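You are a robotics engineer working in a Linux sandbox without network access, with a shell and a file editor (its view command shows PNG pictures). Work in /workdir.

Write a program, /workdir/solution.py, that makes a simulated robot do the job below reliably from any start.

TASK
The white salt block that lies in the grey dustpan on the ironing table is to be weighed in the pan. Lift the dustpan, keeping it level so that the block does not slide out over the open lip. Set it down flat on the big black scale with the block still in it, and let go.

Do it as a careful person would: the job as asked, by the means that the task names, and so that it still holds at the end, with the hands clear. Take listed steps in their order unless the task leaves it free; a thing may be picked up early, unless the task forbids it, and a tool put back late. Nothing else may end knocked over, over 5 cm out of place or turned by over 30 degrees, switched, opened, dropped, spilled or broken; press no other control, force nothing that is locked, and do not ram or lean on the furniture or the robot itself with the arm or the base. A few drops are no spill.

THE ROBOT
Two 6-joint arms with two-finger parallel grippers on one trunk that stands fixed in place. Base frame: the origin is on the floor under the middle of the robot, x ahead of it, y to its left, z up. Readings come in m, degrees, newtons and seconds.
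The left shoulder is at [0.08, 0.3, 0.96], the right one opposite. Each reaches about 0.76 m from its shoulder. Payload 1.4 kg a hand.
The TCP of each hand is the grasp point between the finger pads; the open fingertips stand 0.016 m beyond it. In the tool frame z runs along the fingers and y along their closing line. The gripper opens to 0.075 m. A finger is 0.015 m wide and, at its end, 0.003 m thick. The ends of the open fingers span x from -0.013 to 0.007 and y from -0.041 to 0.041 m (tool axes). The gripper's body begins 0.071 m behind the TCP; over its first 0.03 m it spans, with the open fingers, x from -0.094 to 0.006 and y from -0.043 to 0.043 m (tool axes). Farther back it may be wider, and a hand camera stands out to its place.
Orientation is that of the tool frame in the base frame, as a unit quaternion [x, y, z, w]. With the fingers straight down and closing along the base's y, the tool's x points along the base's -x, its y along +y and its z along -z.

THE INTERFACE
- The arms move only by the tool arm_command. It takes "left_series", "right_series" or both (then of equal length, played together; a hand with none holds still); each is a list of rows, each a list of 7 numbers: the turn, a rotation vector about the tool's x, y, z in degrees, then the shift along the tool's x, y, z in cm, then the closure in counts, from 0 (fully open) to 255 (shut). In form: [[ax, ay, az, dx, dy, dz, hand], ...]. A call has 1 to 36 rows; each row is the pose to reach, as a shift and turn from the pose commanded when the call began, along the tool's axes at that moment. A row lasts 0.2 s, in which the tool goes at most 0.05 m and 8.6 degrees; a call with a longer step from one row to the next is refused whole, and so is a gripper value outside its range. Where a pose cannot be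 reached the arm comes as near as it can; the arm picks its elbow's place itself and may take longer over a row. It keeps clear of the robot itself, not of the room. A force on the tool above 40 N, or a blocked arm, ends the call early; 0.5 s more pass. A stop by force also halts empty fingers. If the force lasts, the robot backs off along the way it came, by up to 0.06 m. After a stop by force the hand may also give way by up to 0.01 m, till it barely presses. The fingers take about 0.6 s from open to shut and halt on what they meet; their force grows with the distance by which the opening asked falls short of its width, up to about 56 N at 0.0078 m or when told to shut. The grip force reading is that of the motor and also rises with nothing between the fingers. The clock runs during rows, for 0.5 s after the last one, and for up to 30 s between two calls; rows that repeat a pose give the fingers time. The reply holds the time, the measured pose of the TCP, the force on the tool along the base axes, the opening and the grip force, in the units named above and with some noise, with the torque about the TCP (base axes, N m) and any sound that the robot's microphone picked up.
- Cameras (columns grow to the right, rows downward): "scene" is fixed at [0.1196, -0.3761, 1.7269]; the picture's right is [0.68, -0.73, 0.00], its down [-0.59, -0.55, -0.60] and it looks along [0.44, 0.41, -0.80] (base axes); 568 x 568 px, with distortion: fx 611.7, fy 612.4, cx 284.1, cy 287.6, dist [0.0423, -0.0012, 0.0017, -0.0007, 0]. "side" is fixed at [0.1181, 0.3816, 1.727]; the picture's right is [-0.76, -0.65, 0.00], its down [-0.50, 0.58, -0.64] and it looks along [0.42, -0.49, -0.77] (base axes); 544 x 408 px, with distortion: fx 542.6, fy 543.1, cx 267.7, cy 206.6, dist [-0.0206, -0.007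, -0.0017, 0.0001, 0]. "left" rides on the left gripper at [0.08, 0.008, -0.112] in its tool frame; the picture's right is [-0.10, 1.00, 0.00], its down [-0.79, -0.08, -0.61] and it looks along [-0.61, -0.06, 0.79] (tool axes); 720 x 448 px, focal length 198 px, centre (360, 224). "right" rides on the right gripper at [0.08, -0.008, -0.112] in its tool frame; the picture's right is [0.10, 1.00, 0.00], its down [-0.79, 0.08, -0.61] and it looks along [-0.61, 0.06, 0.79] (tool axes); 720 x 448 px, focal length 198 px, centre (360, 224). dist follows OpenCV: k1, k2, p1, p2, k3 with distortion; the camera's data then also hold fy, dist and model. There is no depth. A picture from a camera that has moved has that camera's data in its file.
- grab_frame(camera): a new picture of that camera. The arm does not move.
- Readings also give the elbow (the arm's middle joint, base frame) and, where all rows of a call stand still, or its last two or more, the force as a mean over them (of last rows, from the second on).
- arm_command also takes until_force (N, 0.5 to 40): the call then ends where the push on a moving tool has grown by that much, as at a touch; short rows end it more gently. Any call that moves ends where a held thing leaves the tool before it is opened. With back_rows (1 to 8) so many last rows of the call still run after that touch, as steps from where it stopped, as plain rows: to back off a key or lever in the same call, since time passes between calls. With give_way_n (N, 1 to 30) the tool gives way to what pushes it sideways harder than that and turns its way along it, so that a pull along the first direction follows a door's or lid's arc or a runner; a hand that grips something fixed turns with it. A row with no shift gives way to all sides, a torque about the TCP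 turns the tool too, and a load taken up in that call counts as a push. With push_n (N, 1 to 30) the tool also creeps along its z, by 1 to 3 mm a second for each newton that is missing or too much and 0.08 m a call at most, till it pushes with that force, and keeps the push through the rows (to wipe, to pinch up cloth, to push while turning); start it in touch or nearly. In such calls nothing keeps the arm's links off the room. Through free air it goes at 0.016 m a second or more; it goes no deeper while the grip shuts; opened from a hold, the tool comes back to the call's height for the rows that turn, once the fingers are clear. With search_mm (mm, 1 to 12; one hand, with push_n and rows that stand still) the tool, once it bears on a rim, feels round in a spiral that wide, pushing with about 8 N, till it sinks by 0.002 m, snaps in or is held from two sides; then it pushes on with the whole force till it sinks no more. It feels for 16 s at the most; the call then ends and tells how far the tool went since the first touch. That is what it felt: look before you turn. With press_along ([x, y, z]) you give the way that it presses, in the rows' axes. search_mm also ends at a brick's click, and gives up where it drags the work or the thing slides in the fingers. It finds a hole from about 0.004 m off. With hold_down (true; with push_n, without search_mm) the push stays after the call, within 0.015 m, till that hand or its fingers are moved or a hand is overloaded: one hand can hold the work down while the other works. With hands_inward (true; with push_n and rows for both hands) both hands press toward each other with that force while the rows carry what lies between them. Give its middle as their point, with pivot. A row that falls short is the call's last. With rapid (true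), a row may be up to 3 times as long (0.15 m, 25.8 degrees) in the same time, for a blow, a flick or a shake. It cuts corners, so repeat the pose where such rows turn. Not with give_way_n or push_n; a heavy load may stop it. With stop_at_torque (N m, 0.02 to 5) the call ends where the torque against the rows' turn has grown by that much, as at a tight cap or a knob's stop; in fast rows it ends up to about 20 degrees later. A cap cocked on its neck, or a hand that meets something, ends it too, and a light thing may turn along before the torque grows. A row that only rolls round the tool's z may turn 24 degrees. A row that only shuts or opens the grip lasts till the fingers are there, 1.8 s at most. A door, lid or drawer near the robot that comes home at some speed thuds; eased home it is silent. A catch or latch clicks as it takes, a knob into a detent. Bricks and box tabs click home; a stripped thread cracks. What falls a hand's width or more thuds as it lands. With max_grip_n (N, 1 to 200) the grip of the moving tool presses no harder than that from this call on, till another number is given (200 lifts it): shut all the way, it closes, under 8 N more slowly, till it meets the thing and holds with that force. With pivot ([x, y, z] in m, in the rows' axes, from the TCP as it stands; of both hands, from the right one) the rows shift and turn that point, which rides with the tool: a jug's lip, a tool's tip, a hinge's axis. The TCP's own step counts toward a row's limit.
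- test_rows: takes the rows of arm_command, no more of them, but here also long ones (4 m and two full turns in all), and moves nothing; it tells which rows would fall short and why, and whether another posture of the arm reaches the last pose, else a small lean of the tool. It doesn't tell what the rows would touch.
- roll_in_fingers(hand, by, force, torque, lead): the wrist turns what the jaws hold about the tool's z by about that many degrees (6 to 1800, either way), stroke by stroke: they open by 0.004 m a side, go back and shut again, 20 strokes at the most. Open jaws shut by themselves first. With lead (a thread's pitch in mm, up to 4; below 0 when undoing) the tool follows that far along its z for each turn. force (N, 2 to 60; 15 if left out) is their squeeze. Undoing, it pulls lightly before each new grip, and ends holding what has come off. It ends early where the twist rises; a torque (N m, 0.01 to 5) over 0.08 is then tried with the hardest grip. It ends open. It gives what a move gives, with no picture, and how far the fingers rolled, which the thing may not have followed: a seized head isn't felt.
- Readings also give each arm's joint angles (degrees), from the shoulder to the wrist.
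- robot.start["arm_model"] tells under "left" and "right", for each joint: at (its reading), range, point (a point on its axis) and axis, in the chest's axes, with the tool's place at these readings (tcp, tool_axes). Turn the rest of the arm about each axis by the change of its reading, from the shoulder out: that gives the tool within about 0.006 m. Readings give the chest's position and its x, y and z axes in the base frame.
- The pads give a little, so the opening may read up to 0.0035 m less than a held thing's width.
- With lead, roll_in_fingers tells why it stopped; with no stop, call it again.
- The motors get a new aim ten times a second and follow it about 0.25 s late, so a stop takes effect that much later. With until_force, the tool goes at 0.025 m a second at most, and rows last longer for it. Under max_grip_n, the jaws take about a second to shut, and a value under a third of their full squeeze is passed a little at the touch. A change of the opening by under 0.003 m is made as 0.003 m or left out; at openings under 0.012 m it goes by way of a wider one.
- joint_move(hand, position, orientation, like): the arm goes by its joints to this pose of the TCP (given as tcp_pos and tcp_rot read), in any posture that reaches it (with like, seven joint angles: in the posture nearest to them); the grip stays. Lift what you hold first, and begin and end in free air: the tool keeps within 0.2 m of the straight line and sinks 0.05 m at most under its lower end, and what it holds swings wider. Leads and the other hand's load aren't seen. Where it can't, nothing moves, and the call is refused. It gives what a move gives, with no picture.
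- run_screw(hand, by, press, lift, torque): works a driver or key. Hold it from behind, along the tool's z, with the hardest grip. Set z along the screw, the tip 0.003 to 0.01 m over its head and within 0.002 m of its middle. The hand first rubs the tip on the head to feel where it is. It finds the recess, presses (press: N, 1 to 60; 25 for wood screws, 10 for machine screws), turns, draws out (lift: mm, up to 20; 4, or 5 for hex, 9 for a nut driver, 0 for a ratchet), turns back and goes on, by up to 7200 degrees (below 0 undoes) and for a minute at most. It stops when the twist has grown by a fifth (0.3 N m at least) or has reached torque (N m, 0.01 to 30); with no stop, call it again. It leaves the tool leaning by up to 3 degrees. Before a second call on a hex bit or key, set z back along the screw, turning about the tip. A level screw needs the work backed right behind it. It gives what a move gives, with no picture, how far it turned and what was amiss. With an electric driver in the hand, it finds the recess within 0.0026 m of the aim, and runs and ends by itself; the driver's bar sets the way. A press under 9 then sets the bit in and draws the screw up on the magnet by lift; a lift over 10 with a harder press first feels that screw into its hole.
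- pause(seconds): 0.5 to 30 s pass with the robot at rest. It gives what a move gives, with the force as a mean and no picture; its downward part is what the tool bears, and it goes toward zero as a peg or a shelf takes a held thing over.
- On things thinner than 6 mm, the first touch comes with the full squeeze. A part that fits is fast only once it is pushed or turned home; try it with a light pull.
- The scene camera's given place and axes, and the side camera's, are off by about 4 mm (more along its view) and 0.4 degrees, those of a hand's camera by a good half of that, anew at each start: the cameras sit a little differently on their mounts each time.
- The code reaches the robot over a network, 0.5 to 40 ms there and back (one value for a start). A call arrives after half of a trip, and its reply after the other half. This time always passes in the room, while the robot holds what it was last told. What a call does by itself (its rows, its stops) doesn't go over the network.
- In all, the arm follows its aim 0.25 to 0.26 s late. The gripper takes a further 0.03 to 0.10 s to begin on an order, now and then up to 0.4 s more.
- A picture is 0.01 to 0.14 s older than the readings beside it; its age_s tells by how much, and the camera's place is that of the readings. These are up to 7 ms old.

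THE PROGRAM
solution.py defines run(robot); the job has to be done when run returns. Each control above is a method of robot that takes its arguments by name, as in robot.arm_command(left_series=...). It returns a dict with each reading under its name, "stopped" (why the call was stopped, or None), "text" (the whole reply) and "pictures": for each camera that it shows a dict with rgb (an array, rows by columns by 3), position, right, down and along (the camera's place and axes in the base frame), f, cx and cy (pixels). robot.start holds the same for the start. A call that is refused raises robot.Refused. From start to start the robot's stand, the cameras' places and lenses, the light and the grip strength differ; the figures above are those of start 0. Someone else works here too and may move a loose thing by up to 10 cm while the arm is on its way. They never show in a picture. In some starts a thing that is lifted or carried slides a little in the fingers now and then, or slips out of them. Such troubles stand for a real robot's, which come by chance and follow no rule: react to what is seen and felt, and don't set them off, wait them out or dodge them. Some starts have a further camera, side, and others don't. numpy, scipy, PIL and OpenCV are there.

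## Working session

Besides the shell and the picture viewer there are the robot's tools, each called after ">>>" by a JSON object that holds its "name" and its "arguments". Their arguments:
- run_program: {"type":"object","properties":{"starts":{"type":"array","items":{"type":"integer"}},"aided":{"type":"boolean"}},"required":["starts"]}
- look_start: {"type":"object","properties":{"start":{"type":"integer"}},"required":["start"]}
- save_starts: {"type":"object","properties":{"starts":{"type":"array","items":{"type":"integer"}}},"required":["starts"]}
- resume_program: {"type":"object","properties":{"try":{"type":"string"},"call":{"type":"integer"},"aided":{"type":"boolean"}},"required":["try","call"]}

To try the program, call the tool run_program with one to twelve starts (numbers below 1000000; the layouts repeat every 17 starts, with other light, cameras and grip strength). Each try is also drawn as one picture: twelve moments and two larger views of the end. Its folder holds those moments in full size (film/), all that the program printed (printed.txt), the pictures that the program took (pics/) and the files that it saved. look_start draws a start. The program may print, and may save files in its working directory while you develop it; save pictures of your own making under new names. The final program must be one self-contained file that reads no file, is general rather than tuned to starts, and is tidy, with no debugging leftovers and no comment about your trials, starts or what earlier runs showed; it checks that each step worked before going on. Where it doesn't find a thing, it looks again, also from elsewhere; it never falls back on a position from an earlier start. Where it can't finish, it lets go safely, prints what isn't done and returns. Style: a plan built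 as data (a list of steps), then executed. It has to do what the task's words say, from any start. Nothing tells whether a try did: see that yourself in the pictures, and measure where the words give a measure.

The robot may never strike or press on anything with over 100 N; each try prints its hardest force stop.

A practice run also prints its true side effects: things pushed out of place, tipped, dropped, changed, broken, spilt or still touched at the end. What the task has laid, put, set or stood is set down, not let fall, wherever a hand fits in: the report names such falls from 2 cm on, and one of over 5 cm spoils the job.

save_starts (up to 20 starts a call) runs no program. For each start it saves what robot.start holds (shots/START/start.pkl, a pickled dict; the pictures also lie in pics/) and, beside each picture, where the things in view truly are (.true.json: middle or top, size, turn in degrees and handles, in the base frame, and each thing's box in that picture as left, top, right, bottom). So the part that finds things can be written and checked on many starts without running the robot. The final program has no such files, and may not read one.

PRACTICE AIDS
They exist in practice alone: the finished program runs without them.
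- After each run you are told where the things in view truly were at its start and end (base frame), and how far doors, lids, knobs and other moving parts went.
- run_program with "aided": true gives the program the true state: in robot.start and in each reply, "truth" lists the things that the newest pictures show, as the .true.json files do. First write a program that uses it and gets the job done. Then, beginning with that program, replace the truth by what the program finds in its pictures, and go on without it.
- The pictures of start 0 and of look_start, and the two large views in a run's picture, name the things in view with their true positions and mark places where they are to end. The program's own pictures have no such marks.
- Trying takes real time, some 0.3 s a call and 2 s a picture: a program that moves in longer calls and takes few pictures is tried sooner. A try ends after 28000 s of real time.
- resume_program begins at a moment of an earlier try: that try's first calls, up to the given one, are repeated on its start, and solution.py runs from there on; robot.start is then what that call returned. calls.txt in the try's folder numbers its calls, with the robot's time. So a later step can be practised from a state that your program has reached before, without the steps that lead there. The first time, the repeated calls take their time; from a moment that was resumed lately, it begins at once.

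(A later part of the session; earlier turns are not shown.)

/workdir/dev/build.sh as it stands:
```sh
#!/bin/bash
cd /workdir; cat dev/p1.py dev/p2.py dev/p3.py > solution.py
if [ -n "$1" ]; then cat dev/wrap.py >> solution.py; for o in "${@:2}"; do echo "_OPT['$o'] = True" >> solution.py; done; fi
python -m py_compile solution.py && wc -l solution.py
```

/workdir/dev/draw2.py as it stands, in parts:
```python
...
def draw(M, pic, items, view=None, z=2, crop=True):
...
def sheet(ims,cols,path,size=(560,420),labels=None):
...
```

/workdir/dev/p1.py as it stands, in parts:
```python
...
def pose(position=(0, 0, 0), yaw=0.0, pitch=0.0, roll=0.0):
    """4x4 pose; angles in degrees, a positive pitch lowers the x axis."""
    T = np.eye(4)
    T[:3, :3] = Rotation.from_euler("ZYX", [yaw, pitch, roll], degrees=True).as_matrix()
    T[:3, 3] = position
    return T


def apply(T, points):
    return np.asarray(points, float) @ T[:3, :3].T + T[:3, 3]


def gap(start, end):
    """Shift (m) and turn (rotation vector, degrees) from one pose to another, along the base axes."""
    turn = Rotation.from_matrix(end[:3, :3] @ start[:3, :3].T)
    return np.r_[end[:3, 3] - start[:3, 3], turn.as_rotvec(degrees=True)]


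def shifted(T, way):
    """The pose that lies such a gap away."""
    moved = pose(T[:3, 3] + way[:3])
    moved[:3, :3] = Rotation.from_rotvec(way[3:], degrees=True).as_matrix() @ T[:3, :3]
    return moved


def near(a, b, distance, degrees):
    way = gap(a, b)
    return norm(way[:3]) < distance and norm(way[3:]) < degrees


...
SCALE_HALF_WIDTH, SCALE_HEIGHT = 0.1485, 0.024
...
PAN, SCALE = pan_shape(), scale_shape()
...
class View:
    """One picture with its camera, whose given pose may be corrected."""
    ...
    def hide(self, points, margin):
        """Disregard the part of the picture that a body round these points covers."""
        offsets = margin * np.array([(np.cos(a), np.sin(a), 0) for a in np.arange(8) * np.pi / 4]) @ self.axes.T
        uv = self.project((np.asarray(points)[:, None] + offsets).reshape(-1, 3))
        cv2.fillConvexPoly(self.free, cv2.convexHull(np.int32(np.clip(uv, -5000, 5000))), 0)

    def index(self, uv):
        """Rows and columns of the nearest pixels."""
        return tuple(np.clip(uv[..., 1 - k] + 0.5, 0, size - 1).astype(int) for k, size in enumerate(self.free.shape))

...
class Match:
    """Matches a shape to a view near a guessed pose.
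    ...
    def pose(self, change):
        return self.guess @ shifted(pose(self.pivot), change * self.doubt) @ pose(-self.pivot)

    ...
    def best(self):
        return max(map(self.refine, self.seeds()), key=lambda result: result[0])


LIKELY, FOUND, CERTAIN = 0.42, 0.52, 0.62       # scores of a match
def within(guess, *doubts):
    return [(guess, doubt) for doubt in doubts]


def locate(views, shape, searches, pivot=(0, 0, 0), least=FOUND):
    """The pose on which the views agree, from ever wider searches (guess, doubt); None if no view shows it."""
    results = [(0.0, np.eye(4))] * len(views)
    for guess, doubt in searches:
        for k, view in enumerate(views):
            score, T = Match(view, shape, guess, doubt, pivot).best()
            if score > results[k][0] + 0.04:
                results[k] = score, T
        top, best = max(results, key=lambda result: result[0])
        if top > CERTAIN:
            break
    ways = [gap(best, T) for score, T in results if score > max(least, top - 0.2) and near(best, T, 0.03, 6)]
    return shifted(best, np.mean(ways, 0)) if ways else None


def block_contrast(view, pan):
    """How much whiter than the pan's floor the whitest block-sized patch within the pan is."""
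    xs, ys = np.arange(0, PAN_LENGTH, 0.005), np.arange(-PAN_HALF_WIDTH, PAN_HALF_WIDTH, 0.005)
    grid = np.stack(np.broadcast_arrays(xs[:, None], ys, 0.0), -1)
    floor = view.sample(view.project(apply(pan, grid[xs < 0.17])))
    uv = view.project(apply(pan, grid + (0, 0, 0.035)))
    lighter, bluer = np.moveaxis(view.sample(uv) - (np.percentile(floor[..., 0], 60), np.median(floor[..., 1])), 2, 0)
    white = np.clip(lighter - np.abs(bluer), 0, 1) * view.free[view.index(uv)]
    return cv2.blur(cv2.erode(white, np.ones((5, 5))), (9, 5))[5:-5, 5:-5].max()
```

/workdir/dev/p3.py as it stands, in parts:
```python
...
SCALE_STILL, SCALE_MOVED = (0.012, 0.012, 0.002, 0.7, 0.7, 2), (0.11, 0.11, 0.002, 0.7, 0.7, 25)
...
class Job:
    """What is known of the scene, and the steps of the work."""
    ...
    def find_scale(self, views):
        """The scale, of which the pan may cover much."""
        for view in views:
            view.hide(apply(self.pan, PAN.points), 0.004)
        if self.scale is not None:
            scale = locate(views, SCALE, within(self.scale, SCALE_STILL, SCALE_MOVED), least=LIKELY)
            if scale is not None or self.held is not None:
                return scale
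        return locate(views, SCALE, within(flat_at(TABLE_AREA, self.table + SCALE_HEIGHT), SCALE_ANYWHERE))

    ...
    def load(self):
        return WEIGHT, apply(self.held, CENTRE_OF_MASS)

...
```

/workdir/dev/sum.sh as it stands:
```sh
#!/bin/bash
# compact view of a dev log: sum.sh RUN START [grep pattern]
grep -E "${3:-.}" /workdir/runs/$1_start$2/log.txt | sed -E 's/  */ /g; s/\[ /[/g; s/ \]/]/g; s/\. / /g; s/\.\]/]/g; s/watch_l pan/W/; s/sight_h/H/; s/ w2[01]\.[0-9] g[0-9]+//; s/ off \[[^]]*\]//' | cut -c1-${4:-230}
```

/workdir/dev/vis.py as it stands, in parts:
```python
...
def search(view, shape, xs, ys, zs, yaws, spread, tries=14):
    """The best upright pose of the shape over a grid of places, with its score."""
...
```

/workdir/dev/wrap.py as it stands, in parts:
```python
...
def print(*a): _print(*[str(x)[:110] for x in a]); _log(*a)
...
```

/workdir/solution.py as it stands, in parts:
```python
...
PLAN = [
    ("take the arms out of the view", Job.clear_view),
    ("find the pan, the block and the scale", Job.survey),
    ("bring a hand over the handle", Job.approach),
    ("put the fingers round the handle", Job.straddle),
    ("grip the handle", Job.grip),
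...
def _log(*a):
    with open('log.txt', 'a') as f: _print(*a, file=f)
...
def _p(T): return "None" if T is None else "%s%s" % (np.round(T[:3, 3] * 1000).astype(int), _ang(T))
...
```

View /workdir/runs/018_start5/film.png

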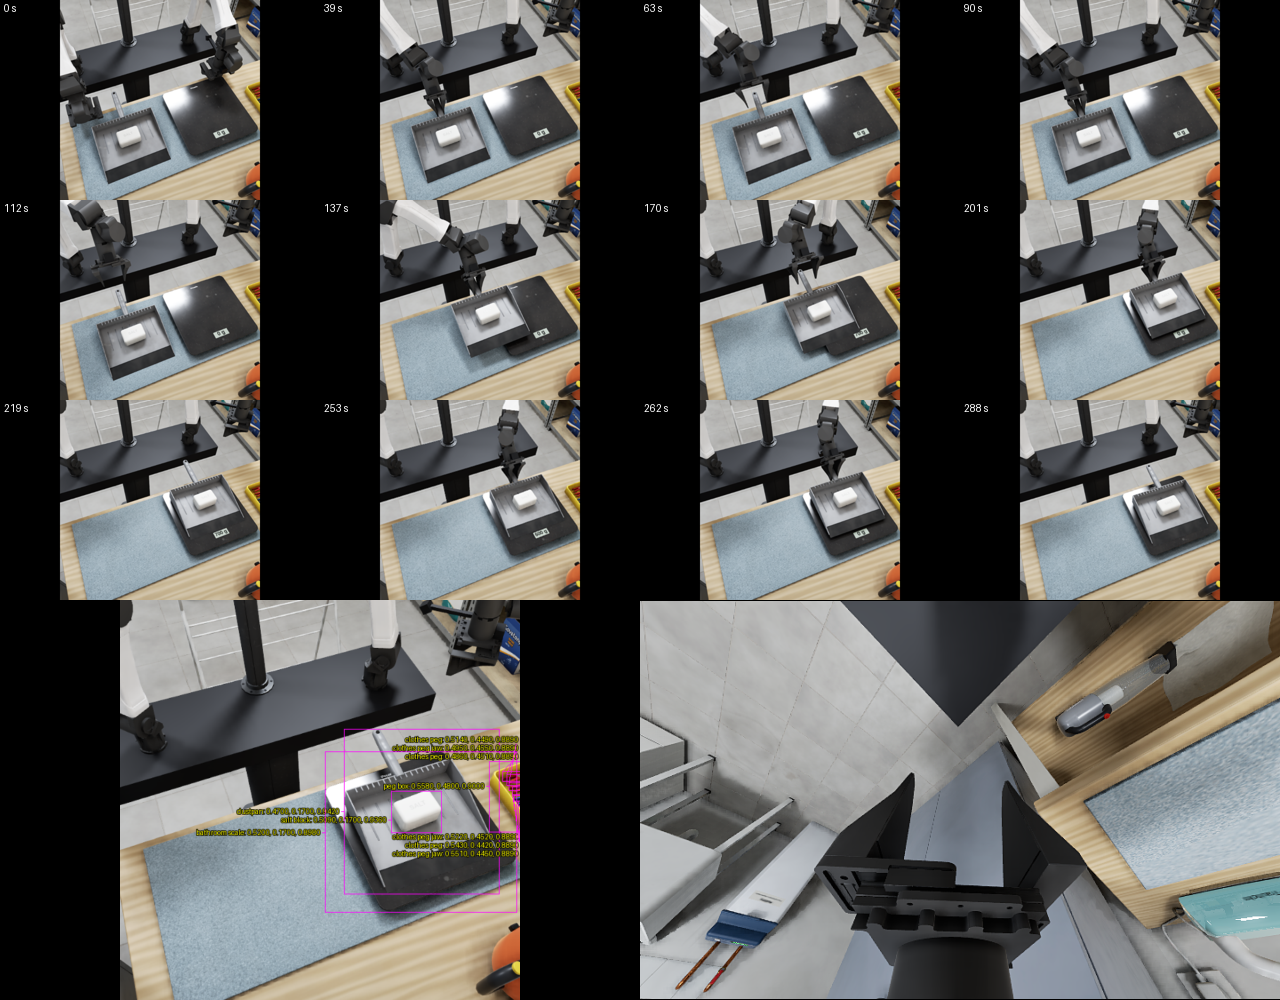

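```bash
cd /workdir; awk '$1>150' runs/018_start5/log.txt | sed -E 's/hold.*\] (P|S)/ \1/; s/\| \[.*\] (P|S)/ \1/' | cut -c1-150 | head -40; ls runs/018_start5/pics | tail -60 | tr '\n' ' '; cat dev/lib.py
```

```text
Could not carry the pan over the scale: EXPERIMENT give up.
Could not carry the pan over the scale: stopped (right hand): the held thing left the tool; the commanded pose is now the measured one.
Could not carry the pan over the scale: EXPERIMENT drop.
154.9 #170 survey pan [405  47 908][0. 0. 0.] scale [518 170 904][0.5 0.  0. ]  P67 P79 S60 S48 S60 S48
165.3 #175 sight_h toG [-43.    8.  140.8   2.1  19.3  -1.8] err [ 3  7 -9  2  2 -2] off [-1.3  0.6  0.9  0.1 -1.6 -3. ] F[-2  4 -4] P64 P80 P73
169.8 #179 sight_h toG [-16.9  -3.6  64.9  -0.2   0.7   0.1] err [  4   6 -10   3   2  -2] off [-1.4  1.   0.3 -0.1 -1.8 -3.1] F[ 2 -3  2] P61 P82 P69
172.4 #181 sight_h toG [-0.8 -5.2  5.4 -0.4  1.1 -0.2] err [  3   4 -10   2   3  -2] off [-1.5  1.7 -1.2  1.7 -2.9 -2.8] F[-1 -1  2] P57 P58
175.5 #183 sight_h toG [ 0.2 -0.7 -2.4 -0.1 -0.2 -0.4] err [  3   4 -10   2   3  -2] off [-1.4  1.5 -0.9  1.2 -2.6 -2.8] F[ 0 -3  2] P56 P57
179.8 #187 watch_l pan [407  44 914][0.9 0.1 0.2]  P58 P58 P66 P77 S59 S51 S60 S50
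187.0 #194 watch_l pan [406  45 916][ 0.9 -0.1  0. ]  P62 P69 P78 S59 S49 S59 S49
189.6 #198 watch_l pan [405  48 920][-0.  -1.8 -0.4]  P62 P66 P83 S59 S51 S60 S50
193.9 #204 watch_l pan [400  97 922][ 0.5 -1.3  0.4]  P66 P65 P84 S59 S46 S60 S42
198.2 #210 watch_l pan [399 147 924][ 0.3 -1.4  1.1]  P69 P76 P84 S67 S43
200.3 #215 watch_l pan [396 167 917][ 0.2 -1.2 -0.6]  P70 P81 P83 S55 S44 S58 S49
206.9 #220 watch_l pan [395 167 907][-0.3 -0.5 -0.1]  P63 P79 P75 S58 S52 S62 S52
219.4 #227 survey pan [393 169 904][-1.2  0.   0. ] scale [554 167 904][-0.4  0.   0. ]  P71 P72 S58 S51 S63 S52
Could not confirm the result: the pan does not lie in the middle of the scale.
225.8 #230 survey pan [393 169 904][-1.2  0.   0. ] scale [554 167 904][-0.3  0.   0. ]  P71 P73 S62 S41
234.5 #235 sight_h toG [-49.8   6.4 145.    0.6  16.1  -0.6] err [ -1   4 -12   1   2  -2] off [-1.2  0.9  0.9  0.6 -1.6 -2. ] F[-2  2 -3] P73 P73 P75
238.7 #239 sight_h toG [-15.8  -2.9  65.6  -0.4   0.1   0. ] err [  0   3 -14   2   2  -1] off [-1.   1.4  1.  -0.5 -1.5 -2. ] F[2 0 1] P72 P73 P69
241.3 #241 sight_h toG [ 1.3 -3.1  4.8 -0.4  1.1 -0.3] err [  0   2 -14   2   4  -2] off [-1.2  2.6 -0.8  1.4 -2.5 -2. ] F[-2  0  4] P60 P64
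244.5 #243 sight_h toG [ 0.5 -0.9 -3.1 -0.  -0.5 -0.1] err [  0   2 -15   2   3  -2] off [-0.8  2.7 -0.3  0.4 -1.8 -1.8] F[ 2 -4  2] P61 P61
247.7 #245 sight_h toG [ 0.4 -0.4 -3.4 -0.2 -0.5 -0.1] err [  0   2 -15   2   2  -2] off [-0.8  2.6  0.1 -0.2 -1.7 -1.8] F[-1 -1 -2] P62
248.6 #247 sight_h toG [-1.6  0.6 -1.3  0.3  0.9  0.1] err [  0   2 -15   2   3  -2] off [-0.9  2.5 -0.2  0.3 -1.8 -1.8] F[-2  1 -2] P57 P57
253.2 #251 watch_l pan [395 169 907][-1.  -0.2 -0. ]  P67 P68 P70 S62 S41
256.8 #258 watch_l pan [395 169 915][-1.1  0.6 -0.1]  P61 P61 P68 P71 S61 S41 S61 S50
262.2 #262 watch_l pan [393 169 923][-1.2  0.2 -0.3]  P68 P81 P83 S59 S41 S59 S52
266.0 #267 watch_l pan [423 168 919][-0.8 -0.7  0.6]  P68 P72 P79 S54 S43 S55 S46
272.9 #272 watch_l pan [426 165 911][-0.8 -0.4  0.2]  P58 P58 P74 P75 S60 S44 S60 S46
287.6 #279 survey pan [423 169 904][-1.8  0.   0. ] scale [554 167 904][-0.3  0.   0. ]  P66 P69 S60 S42 S61 S49
Done: the pan lies flat on the scale with the block in it, and the hands are clear.
cpu 101 time 288 calls 279
243_side.json 243_side.png 245_scene.json 245_scene.png 246_side.json 246_side.png 249_scene.json 249_scene.png 250_side.json 250_side.png 251_left.json 251_left.png 253_scene.json 253_scene.png 254_side.json 254_side.png 255_left.json 255_left.png 257_left.json 257_left.png 259_left.json 259_left.png 261_left.json 261_left.png 263_left.json 263_left.png 266_left.json 266_left.png 267_scene.json 267_scene.png 268_side.json 268_side.png 273_left.json 273_left.png 274_scene.json 274_scene.png 275_side.json 275_side.png 277_left.json 277_left.png 278_scene.json 278_scene.png 279_side.json 279_side.png 282_left.json 282_left.png 283_scene.json 283_scene.png 284_side.json 284_side.png 287_left.json 287_left.png 288_scene.json 288_scene.png 289_side.json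 289_side.png 295_scene.json 295_scene.png 296_side.json 296_side.png import sys,time,pickle,types,glob,os; sys.path.insert(0,'dev')
from draw2 import *; from cam import truth, load
M=types.ModuleType('M'); exec(''.join(open(f).read() for f in ('dev/p1.py','dev/p2.py','dev/p3.py') if os.path.exists(f)),M.__dict__); globals().update({k:v for k,v in M.__dict__.items() if k[0]!='_'})
np.set_printoptions(precision=1,suppress=True,linewidth=170)
MM=np.array([1e3,1e3,1e3,1,1,1])
```

```bash
cd /workdir; cat dev/draw2.py | head -40; sed -n 1,40p dev/cam.py; sed -n '224,232p' runs/018_start5/calls.txt | cut -c1-100; ls runs/018_start5/pics | grep -E '^2[23].*png' | tr '\n' ' '
```

```text
import numpy as np, cv2
def draw(M, pic, items, view=None, z=2, crop=True):
    view = view or M.View(pic)
    im=np.asarray(pic['rgb'])[...,::-1].copy(); im[view.free==0]=im[view.free==0]*.6+(60,0,0)
    im=cv2.resize(im,None,fx=z,fy=z,interpolation=cv2.INTER_CUBIC); allp=[]
    for k,(shape,T) in enumerate(items):
        if T is None: continue
        uv=M.Match(view,shape,T,np.ones(6),np.zeros(3)).outline(np.zeros(6))[0]; uv=uv[np.all(np.abs(uv)<3000,1)]; allp.append(uv)
        for u in uv: cv2.circle(im,tuple(map(int,np.round((u+.5)*z-.5))),1+(z>1 and not crop),[(0,0,255),(0,255,0),(255,0,255),(0,255,255)][k%4],-1)
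    if crop and allp:
        a=np.vstack(allp)
        lo=np.maximum(a.min(0)-20,0)*z; hi=np.maximum((a.max(0)+20)*z,lo+40)
        c=im[int(lo[1]):int(hi[1]),int(lo[0]):int(hi[0])]
        if c.size: im=c
    return im
def sheet(ims,cols,path,size=(560,420),labels=None):
    out=[]
    for k,im in enumerate(ims):
        s=min(size[0]/im.shape[1],size[1]/im.shape[0]); im=cv2.resize(im,None,fx=s,fy=s,interpolation=cv2.INTER_AREA)
        c=np.zeros((size[1],size[0],3),np.uint8); c[:im.shape[0],:im.shape[1]]=im[:size[1],:size[0]]
        if labels: cv2.putText(c,str(labels[k]),(4,18),0,0.55,(0,255,255),2)
        out.append(c)
    while len(out)%cols: out.append(out[0]*0)
    cv2.imwrite(path,np.vstack([np.hstack(out[i:i+cols]) for i in range(0,len(out),cols)]))
import numpy as np, cv2, pickle, json, glob
def project(pic, P):
    P=np.asarray(P,float)-pic['position']
    x,y,z=P@pic['right'],P@pic['down'],P@pic['along']
    x,y=x/z,y/z
    if 'dist' in pic:
        k1,k2,p1,p2,k3=pic['dist']; r=x*x+y*y; g=1+k1*r+k2*r*r+k3*r**3
        x,y=x*g+2*p1*x*y+p2*(r+2*x*x), y*g+p1*(r+2*y*y)+2*p2*x*y
    return np.stack([pic['f']*x+pic['cx'],pic.get('fy',pic['f'])*y+pic['cy']],-1)
def load(path):
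    d={k:(np.array(v) if isinstance(v,list) else v) for k,v in json.load(open(path[:-4]+'.json')).items()}
    d['rgb']=cv2.imread(path)[...,::-1].copy(); return d
def truth(i):
    T={}
    for f in glob.glob(f'shots/{i}/pics/*.true.json'):
        for t in json.load(open(f))['things']: T[t['name']]=t
    return T
224 216.7 s arm_command
225 219.4 s arm_command
226 219.4 s grab_frame
227 219.4 s grab_frame
228 225.8 s arm_command
229 225.8 s grab_frame
230 225.8 s grab_frame
231 232.1 s arm_command
232 234.5 s arm_command
223_left.png 224_scene.png 225_side.png 228_left.png 229_scene.png 230_side.png 233_left.png 234_scene.png 235_side.png 
```

```bash
cd /workdir; cat > dev/t40.py <<'EOF'
from lib import *
ims=[];lab=[]
pan=pose((0.393,0.169,0.904),-1.2)
for n in ('234_scene','235_side'):
    pic=load(f'runs/018_start5/pics/{n}.png'); v=View(pic); v.hide(apply(pan,PAN.points),0.004)
    for d in (SCALE_STILL,SCALE_MOVED):
        s,T=Match(v,SCALE,pose((0.518,0.167,0.904)),d,(0,0,0)).best()
        ims.append(draw(M,pic,[(SCALE,T)],v,z=3)); lab.append('%s %.2f %s'%(n,s,np.round(T[:3,3]*1e3)))
sheet(ims,2,'dev/o.png',labels=lab)
EOF
python dev/t40.py
```

```text
(no output)
```

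View /workdir/dev/o.png

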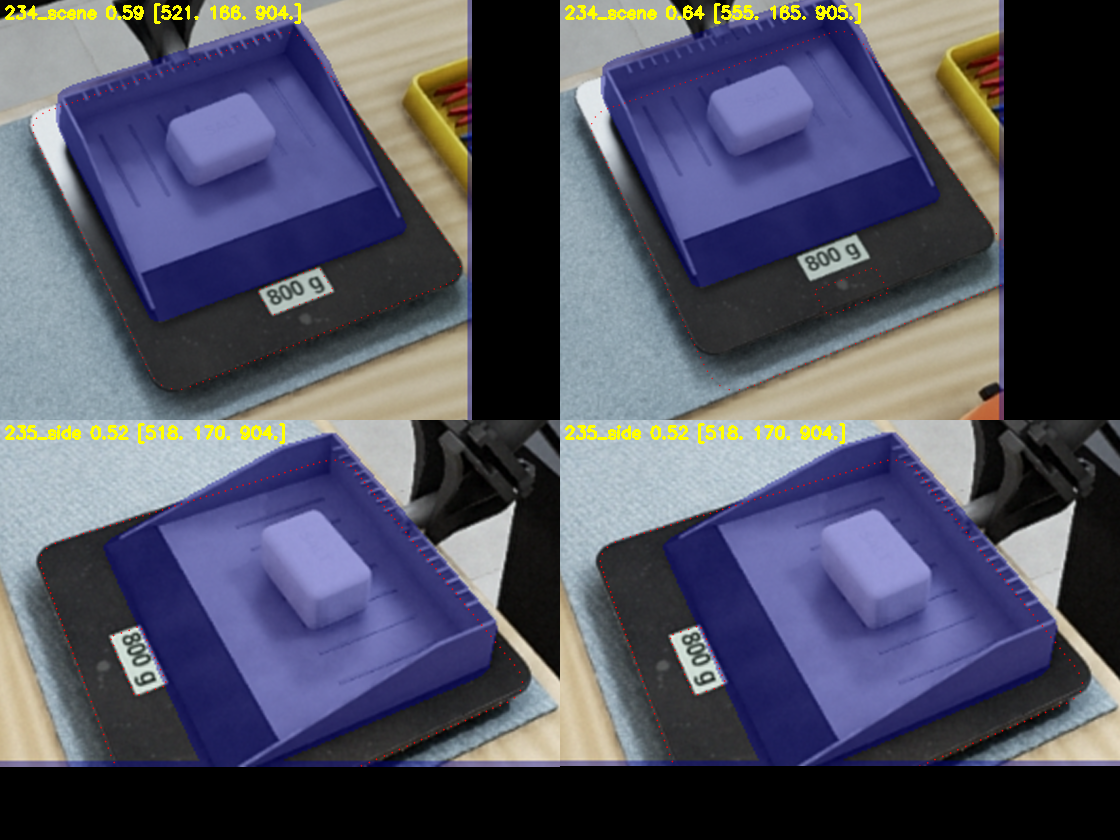

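```bash
cd /workdir; mkdir -p dev/v2; cp dev/p?.py dev/v2/; python - <<'EOF'
s=open('dev/p1.py').read()
old=s[s.index("def locate("):s.index("def block_contrast")]
new='''def locate(views, shape, searches, pivot=(0, 0, 0), least=FOUND, margin=0.04):
    """The pose on which the views agree; None if no view shows it.

    The searches (guess, doubt) grow ever wider, and a wider one must beat those before by the margin.
    """
    results, top, best = [], 0.0, None
    for guess, doubt in searches:
        matches = [Match(view, shape, guess, doubt, pivot).best() for view in views]
        score, T = max(matches, key=lambda match: match[0])
        if score > top + (margin if top > least else 0):
            results, top, best = matches, score, T
        if top > CERTAIN:
            break
    ways = [gap(best, T) for score, T in results if score > max(least, top - 0.2) and near(best, T, 0.03, 6)]
    return shifted(best, np.mean(ways, 0)) if ways else None


'''
open('dev/p1.py','w').write(s.replace(old,new))
s=open('dev/p3.py').read()
s=s.replace("within(self.scale, SCALE_STILL, SCALE_MOVED), least=LIKELY)","within(self.scale, SCALE_STILL, SCALE_MOVED), least=LIKELY, margin=0.13)")
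open('dev/p3.py','w').write(s)
EOF
cat > dev/t41.py <<'EOF'
# scale re-finding: covered (final pictures of the runs) and "moved" (belief off) cases
from lib import *
import re
rng=np.random.default_rng(1)
def job_like(views,pan,scale):
    j=types.SimpleNamespace(pan=pan,scale=scale,held=np.eye(4),table=scale[2,3]-SCALE_HEIGHT)
    return Job.find_scale(j,views)
for d in sorted(glob.glob('runs/01[678]_start*')):
    L=[l for l in open(d+'/log.txt') if ' survey ' in l]
    num=lambda l:[float(x) for x in re.findall(r'-?\d+\.?\d*',l.split('survey')[1].split('|')[0])]
    a,b=num(L[0]),num(L[-1])
    scale=pose(np.array(a[6:9])/1e3,a[9]); 
    out=[]
    for pan,k in ((pose(np.array(b[:3])/1e3,b[3]),-1),(pose(np.array(a[:3])/1e3,a[3]),1)):
        pics=[load(sorted(glob.glob(d+'/pics/*_%s.png'%n))[k]) for n in ('scene','side') if len(glob.glob(d+'/pics/*_%s.png'%n))>3]
        for trial in range(1 if k<0 else 3):
            g=scale if k<0 else scale@pose((*(rng.uniform(.02,.1)*np.array([(1,0),(0,1),(.7,-.7)][trial])*rng.choice([-1,1])),0),rng.uniform(-10,10)*(trial==2))
            T=job_like([View(p) for p in pics],pan,g)
            out.append('None' if T is None else str(np.round(gap(scale,T)[[0,1,5]]*[1e3,1e3,1]).astype(int)))
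    print(d[5:],*out,flush=True)
EOF
python dev/t41.py
```

```text
016_start10 [1 1 0] [1 1 0] [1 1 0] [1 1 0]
016_start11 [1 0 0] [1 0 0] [1 0 0] [1 0 0]
016_start4 [-1  0  0] [-1  0  0] [ 1 -5  0] [-1  0  0]
017_start12 [ 0 -1  0] [0 0 0] [0 0 0] [0 0 0]
017_start13 [ 0 -1  0] [ 0 -1  0] [ 0 -1  0] [ 0 -1  0]
017_start14 [1 0 0] [0 0 0] [0 0 0] [0 0 0]
017_start15 [-1  2  0] [-1  1  0] [-1  1  0] [-1  1  0]
017_start16 [ 1 -1  0] [0 0 0] [ 0 -2  0] [0 0 0]
017_start17 [ 0 -1  0] [-1 -1  0] [-1 -1  0] [-1 -1  0]
018_start3 [1 1 0] [0 1 0] [0 1 0] [0 1 0]
018_start5 [ 2 -2  0] [-2 -1  0] [ 1 -1  0] [ 1 -1  0]
018_start7 [ 2 -1  0] [ 0 -1  0] [0 0 0] [ 0 -1  0]
```

```bash
cd /workdir; cat > dev/exp_moved.py <<'EOF'

# experiment: the belief is spoilt after the first survey, as if pan and scale had been moved
_n = [0]
_sv = PLAN[1][1]
def _sv2(j):
    _sv(j); _n[0] += 1
    r = np.random.default_rng(int(abs(j.pan[0, 3]) * 1e7))
    a = r.uniform(0, 2 * np.pi)
    if _n[0] == 1:
        j.pan = j.pan @ pose((0.04 * np.cos(a), 0.08 * np.sin(a), 0), r.uniform(-12, 12))
    else:
        j.scale = j.scale @ pose((0.07 * np.cos(a), 0.07 * np.sin(a), 0), r.uniform(-10, 10))
    _log('   belief', _p(j.pan), _p(j.scale))
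PLAN[1] = (PLAN[1][0], _sv2)
EOF
dev/build.sh dev; cat dev/exp_moved.py >> solution.py
```

```text
950 solution.py
```

>>> {"name": "run_program", "arguments": {"starts": [6,8], "aided": true}}

```text
start 6: the program ran to its end; ended at 98 s after 99 calls; force stops 0; side effects: none; picture: runs/019_start6/film.png
truly, at the start (base frame, m): dustpan middle [0.522, -0.17, 0.918], turned 0.0 degrees; bathroom scale pan top [0.552, 0.17, 0.91], turned 90.0 degrees; clothes peg jaw middle [0.545, 0.455, 0.889], turned to -0.0 degrees (shut 0.0, open 17.0); salt block middle [0.56, -0.17, 0.912], turned 90.0 degrees; bathroom scale middle [0.57, 0.17, 0.898], turned 90.0 degrees; clothes peg middle [0.564, 0.449, 0.889], turned -92.0 degrees; clothes peg jaw middle [0.572, 0.452, 0.889], turned to -0.0 degrees (shut 0.0, open 17.0); clothes peg middle [0.593, 0.442, 0.889], turned -91.0 degrees; clothes peg jaw middle [0.601, 0.445, 0.889], turned to -0.0 degrees (shut 0.0, open 17.0); clothes peg jaw middle [0.545, 0.539, 0.889], turned to -0.0 degrees (shut 0.0, open 17.0); clothes peg middle [0.62, 0.439, 0.889], turned -87.0 degrees; clothes peg middle [0.564, 0.533, 0.889], turned -93.0 degrees; peg box middle [0.608, 0.48, 0.9], turned -90.0 degrees; clothes peg jaw middle [0.628, 0.443, 0.889], turned to -0.0 degrees (shut 0.0, open 17.0); clothes peg jaw middle [0.573, 0.536, 0.889], turned to -0.0 degrees (shut 0.0, open 17.0); clothes peg middle [0.592, 0.53, 0.889], turned -92.0 degrees
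truly, at the end (base frame, m): dustpan middle [0.492, 0.165, 0.942], turned 6.0 degrees; bathroom scale pan top [0.552, 0.17, 0.91], turned 90.0 degrees; clothes peg jaw middle [0.545, 0.455, 0.889], turned to -0.0 degrees (shut 0.0, open 17.0); clothes peg jaw middle [0.545, 0.539, 0.889], turned to -0.0 degrees (shut 0.0, open 17.0); clothes peg middle [0.564, 0.449, 0.889], turned -92.0 degrees; powder scale tare button middle [0.502, 0.675, 0.899], slid to -0.0 (shut 0.0, open 0.002); clothes peg jaw middle [0.572, 0.452, 0.889], turned to -0.0 degrees (shut 0.0, open 17.0); clothes peg middle [0.564, 0.533, 0.889], turned -93.0 degrees; clothes peg jaw middle [0.573, 0.536, 0.889], turned to -0.0 degrees (shut 0.0, open 17.0); clothes peg middle [0.593, 0.442, 0.889], turned -91.0 degrees; clothes peg middle [0.592, 0.53, 0.889], turned -92.0 degrees; clothes peg jaw middle [0.601, 0.445, 0.889], turned to -0.0 degrees (shut 0.0, open 17.0); clothes peg jaw middle [0.601, 0.533, 0.889], turned to -0.0 degrees (shut 0.0, open 17.0); peg box middle [0.608, 0.48, 0.9], turned -90.0 degrees
truly, parts that move: clothes peg jaw turns from 0 (shut) to 17 (open) degrees: -0 at the start, -0 to -0 on the way, -0 at the end; clothes peg jaw turns from 0 (shut) to 17 (open) degrees: -0 at the start, -0 to -0 on the way, -0 at the end; clothes peg jaw turns from 0 (shut) to 17 (open) degrees: -0 at the start, -0 to -0 on the way, -0 at the end; clothes peg jaw turns from 0 (shut) to 17 (open) degrees: -0 at the start, -0 to -0 on the way, -0 at the end; clothes peg jaw turns from 0 (shut) to 17 (open) degrees: -0 at the start, -0 to -0 on the way, -0 at the end; clothes peg jaw turns from 0 (shut) to 17 (open) degrees: -0 at the start, -0 to -0 on the way, -0 at the end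; powder scale tare button slides from 0 (shut) to 2 (open) mm: -0 at the start, -0 to -0 on the way, -0 at the end; clothes peg jaw turns from 0 (shut) to 17 (open) degrees: -0 at the start, -0 to -0 on the way, -0 at the end
Could not bring a hand over the handle: the pan has been moved.
Done: the pan lies flat on the scale with the block in it, and the hands are clear.
cpu 30 time 98 calls 99

start 8: the program ran to its end; ended at 96 s after 100 calls; force stops 0; side effects: none; picture: runs/019_start8/film.png
truly, at the start (base frame, m): dustpan middle [0.472, -0.17, 0.918], turned 0.0 degrees; bathroom scale pan top [0.502, 0.17, 0.91], turned 90.0 degrees; salt block middle [0.51, -0.17, 0.912], turned 90.0 degrees; clothes peg jaw middle [0.495, 0.455, 0.889], turned to -0.0 degrees (shut 0.0, open 17.0); bathroom scale middle [0.52, 0.17, 0.898], turned 90.0 degrees; clothes peg middle [0.514, 0.449, 0.889], turned -92.0 degrees; clothes peg jaw middle [0.522, 0.452, 0.889], turned to -0.0 degrees (shut 0.0, open 17.0); clothes peg middle [0.543, 0.442, 0.889], turned -91.0 degrees; clothes peg jaw middle [0.551, 0.445, 0.889], turned to -0.0 degrees (shut 0.0, open 17.0); clothes peg middle [0.57, 0.439, 0.889], turned -87.0 degrees; clothes peg jaw middle [0.578, 0.443, 0.889], turned to -0.0 degrees (shut 0.0, open 17.0); peg box middle [0.558, 0.48, 0.9], turned -90.0 degrees; clothes peg middle [0.598, 0.447, 0.889], turned -90.0 degrees; clothes peg middle [0.542, 0.53, 0.889], turned -92.0 degrees; clothes peg jaw middle [0.606, 0.451, 0.889], turned to -0.0 degrees (shut 0.0, open 17.0); clothes peg jaw middle [0.551, 0.533, 0.889], turned to -0.0 degrees (shut 0.0, open 17.0)
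truly, at the end (base frame, m): dustpan middle [0.443, 0.176, 0.942], turned 0.0 degrees; bathroom scale pan top [0.502, 0.17, 0.91], turned 90.0 degrees; clothes peg jaw middle [0.495, 0.455, 0.889], turned to -0.0 degrees (shut 0.0, open 17.0); clothes peg jaw middle [0.495, 0.539, 0.889], turned to -0.0 degrees (shut 0.0, open 17.0); clothes peg middle [0.514, 0.449, 0.889], turned -92.0 degrees; clothes peg jaw middle [0.522, 0.452, 0.889], turned to -0.0 degrees (shut 0.0, open 17.0); clothes peg middle [0.514, 0.533, 0.889], turned -93.0 degrees; powder scale tare button middle [0.452, 0.675, 0.899], slid to -0.0 (shut 0.0, open 0.002); clothes peg jaw middle [0.523, 0.536, 0.889], turned to -0.0 degrees (shut 0.0, open 17.0); clothes peg middle [0.543, 0.442, 0.889], turned -91.0 degrees; clothes peg middle [0.542, 0.53, 0.889], turned -92.0 degrees; clothes peg jaw middle [0.551, 0.445, 0.889], turned to -0.0 degrees (shut 0.0, open 17.0); clothes peg jaw middle [0.551, 0.533, 0.889], turned to -0.0 degrees (shut 0.0, open 17.0); peg box middle [0.558, 0.48, 0.9], turned -90.0 degrees; clothes peg middle [0.57, 0.439, 0.889], turned -87.0 degrees; clothes peg middle [0.57, 0.529, 0.889], turned -87.0 degrees
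truly, parts that move: clothes peg jaw turns from 0 (shut) to 17 (open) degrees: -0 at the start, -0 to -0 on the way, -0 at the end; clothes peg jaw turns from 0 (shut) to 17 (open) degrees: -0 at the start, -0 to -0 on the way, -0 at the end; clothes peg jaw turns from 0 (shut) to 17 (open) degrees: -0 at the start, -0 to -0 on the way, -0 at the end; clothes peg jaw turns from 0 (shut) to 17 (open) degrees: -0 at the start, -0 to -0 on the way, -0 at the end; clothes peg jaw turns from 0 (shut) to 17 (open) degrees: -0 at the start, -0 to -0 on the way, -0 at the end; clothes peg jaw turns from 0 (shut) to 17 (open) degrees: -0 at the start, -0 to -0 on the way, -0 at the end; powder scale tare button slides from 0 (shut) to 2 (open) mm: -0 at the start, -0 to -0 on the way, -0 at the end; clothes peg jaw turns from 0 (shut) to 17 (open) degrees: -0 at the start, -0 to -0 on the way, -0 at the end
Could not bring a hand over the handle: the pan has been moved.
Done: the pan lies flat on the scale with the block in it, and the hands are clear.
cpu 32 time 96 calls 100
```

```bash
cd /workdir; for s in 6 8; do dev/sum.sh 019 $s 'survey|Could|!!|Done|belief' 190; done; dev/build.sh dev blind
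```

```text
 8.2 #6 survey pan [478 -173 881][-0 0 0] scale [569 166 905][-0.1 0 0] | [522 -170 918] y0.0 t0 z[0.886, 0.95] | [570 170 898] y90.0 t0 z[0.886, 0.91] | blk [560 -170 912] y90.0 t0 z[0.889,
 belief [486 -252 881][-8.9 0 0] [569 166 905][-0.1 0 0]
Could not bring a hand over the handle: the pan has been moved.
 32.7 #15 survey pan [478 -174 882][0.1 0 0] scale [569 166 905][-0.1 0 0] | [522 -170 918] y0.0 t0 z[0.886, 0.95] | [570 170 898] y90.0 t0 z[0.886, 0.91] | blk [560 -170 912] y90.0 t0 z[0.8
 belief [478 -174 882][0.1 0 0] [499 161 905][5.7 0 0]
 97.6 #99 survey pan [448 156 911][6.7 0 0] scale [571 167 905][-0.3 0 0] | [492 165 942] y6.0 t0 z[0.91, 0.974] | [570 170 898] y90.0 t0 z[0.886, 0.91] | blk [530 169 936] y96.0 t0 z[0.913,
Done: the pan lies flat on the scale with the block in it, and the hands are clear.
 8.1 #6 survey pan [427 -168 890][-0.2 0 0] scale [520 171 914][-0.1 0 0] | [472 -170 918] y0.0 t0 z[0.886, 0.95] | [520 170 898] y90.0 t0 z[0.886, 0.91] | blk [510 -170 912] y90.0 t0 z[0.88
 belief [448 -236 890][-6.1 0 0] [520 171 914][-0.1 0 0]
Could not bring a hand over the handle: the pan has been moved.
 31.9 #15 survey pan [427 -168 891][-0.2 0 0] scale [520 171 914][-0.1 0 0] | [472 -170 918] y0.0 t0 z[0.886, 0.95] | [520 170 898] y90.0 t0 z[0.886, 0.91] | blk [510 -170 912] y90.0 t0 z[0.
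 belief [427 -168 891][-0.2 0 0] [544 105 914][3.6 0 0]
 95.5 #100 survey pan [399 177 916][-0.2 0 0] scale [520 170 914][-0.1 0 0] | [443 176 942] y0.0 t0 z[0.91, 0.974] | [520 170 898] y90.0 t0 z[0.886, 0.91] | blk [480 177 936] y90.0 t0 z[0.91
Done: the pan lies flat on the scale with the block in it, and the hands are clear.
951 solution.py
```

>>> {"name": "run_program", "arguments": {"starts": [9], "aided": true}}

```text
start 9: the program ran to its end; ended at 152 s after 101 calls; force stops 0; side effects: none; picture: runs/020_start9/film.png
truly, at the start (base frame, m): dustpan middle [0.522, -0.17, 0.918], turned 0.0 degrees; bathroom scale pan top [0.552, 0.17, 0.91], turned 90.0 degrees; clothes peg jaw middle [0.545, 0.455, 0.889], turned to -0.0 degrees (shut 0.0, open 17.0); salt block middle [0.56, -0.17, 0.912], turned 90.0 degrees; bathroom scale middle [0.57, 0.17, 0.898], turned 90.0 degrees; clothes peg middle [0.564, 0.449, 0.889], turned -92.0 degrees; clothes peg jaw middle [0.572, 0.452, 0.889], turned to -0.0 degrees (shut 0.0, open 17.0); clothes peg middle [0.593, 0.442, 0.889], turned -91.0 degrees; clothes peg jaw middle [0.601, 0.445, 0.889], turned to -0.0 degrees (shut 0.0, open 17.0); clothes peg jaw middle [0.545, 0.539, 0.889], turned to -0.0 degrees (shut 0.0, open 17.0); clothes peg middle [0.62, 0.439, 0.889], turned -87.0 degrees; clothes peg middle [0.564, 0.533, 0.889], turned -93.0 degrees; peg box middle [0.608, 0.48, 0.9], turned -90.0 degrees; clothes peg jaw middle [0.628, 0.443, 0.889], turned to -0.0 degrees (shut 0.0, open 17.0); clothes peg jaw middle [0.573, 0.536, 0.889], turned to -0.0 degrees (shut 0.0, open 17.0); clothes peg middle [0.592, 0.53, 0.889], turned -92.0 degrees
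truly, at the end (base frame, m): dustpan middle [0.5, 0.161, 0.942], turned 4.0 degrees; bathroom scale pan top [0.552, 0.17, 0.91], turned 90.0 degrees; clothes peg jaw middle [0.545, 0.455, 0.889], turned to -0.0 degrees (shut 0.0, open 17.0); clothes peg jaw middle [0.545, 0.539, 0.889], turned to -0.0 degrees (shut 0.0, open 17.0); clothes peg middle [0.564, 0.449, 0.889], turned -92.0 degrees; powder scale tare button middle [0.502, 0.675, 0.899], slid to -0.0 (shut 0.0, open 0.002); clothes peg jaw middle [0.572, 0.452, 0.889], turned to -0.0 degrees (shut 0.0, open 17.0); clothes peg middle [0.564, 0.533, 0.889], turned -93.0 degrees; clothes peg jaw middle [0.573, 0.536, 0.889], turned to -0.0 degrees (shut 0.0, open 17.0); clothes peg middle [0.593, 0.442, 0.889], turned -91.0 degrees; clothes peg middle [0.592, 0.53, 0.889], turned -92.0 degrees; clothes peg jaw middle [0.601, 0.445, 0.889], turned to -0.0 degrees (shut 0.0, open 17.0)
truly, parts that move: clothes peg jaw turns from 0 (shut) to 17 (open) degrees: -0 at the start, -0 to -0 on the way, -0 at the end; clothes peg jaw turns from 0 (shut) to 17 (open) degrees: -0 at the start, -0 to -0 on the way, -0 at the end; clothes peg jaw turns from 0 (shut) to 17 (open) degrees: -0 at the start, -0 to -0 on the way, -0 at the end; clothes peg jaw turns from 0 (shut) to 17 (open) degrees: -0 at the start, -0 to -0 on the way, -0 at the end; clothes peg jaw turns from 0 (shut) to 17 (open) degrees: -0 at the start, -0 to -0 on the way, -0 at the end; clothes peg jaw turns from 0 (shut) to 17 (open) degrees: -0 at the start, -0 to -0 on the way, -0 at the end; powder scale tare button slides from 0 (shut) to 2 (open) mm: -0 at the start, -0 to -0 on the way, -0 at the end; clothes peg jaw turns from 0 (shut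) to 17 (open) degrees: -0 at the start, -0 to -0 on the way, -0 at the end
Done: the pan lies flat on the scale with the block in it, and the hands are clear.
cpu 69 time 152 calls 101
```

```bash
cd /workdir; dev/build.sh; python -m pyflakes solution.py 2>&1 | head; python - <<'EOF'
import re,ast
s=open('/workdir/solution.py').read(); t=ast.parse(s)
names={n.name for n in ast.walk(t) if isinstance(n,(ast.FunctionDef,ast.ClassDef))}|{n.id for n in ast.walk(t) if isinstance(n,ast.Name) and isinstance(n.ctx,ast.Store)}|{n.attr for n in ast.walk(t) if isinstance(n,ast.Attribute) and isinstance(n.ctx,ast.Store)}
print('used once:',[n for n in names if len(re.findall(r'\b'+n+r'\b',s))<2]); print('longest line',max(map(len,s.splitlines())))
print([l for l in s.splitlines() if re.search(r'truth|open\(|EXPERIMENT|_log',l)])
EOF
md5sum solution.py
```

```text
896 solution.py
python3.13: No module named pyflakes
used once: ['run']
longest line 122
[]
add16b51185658e03ce1a1d2580ffd99  solution.py
```

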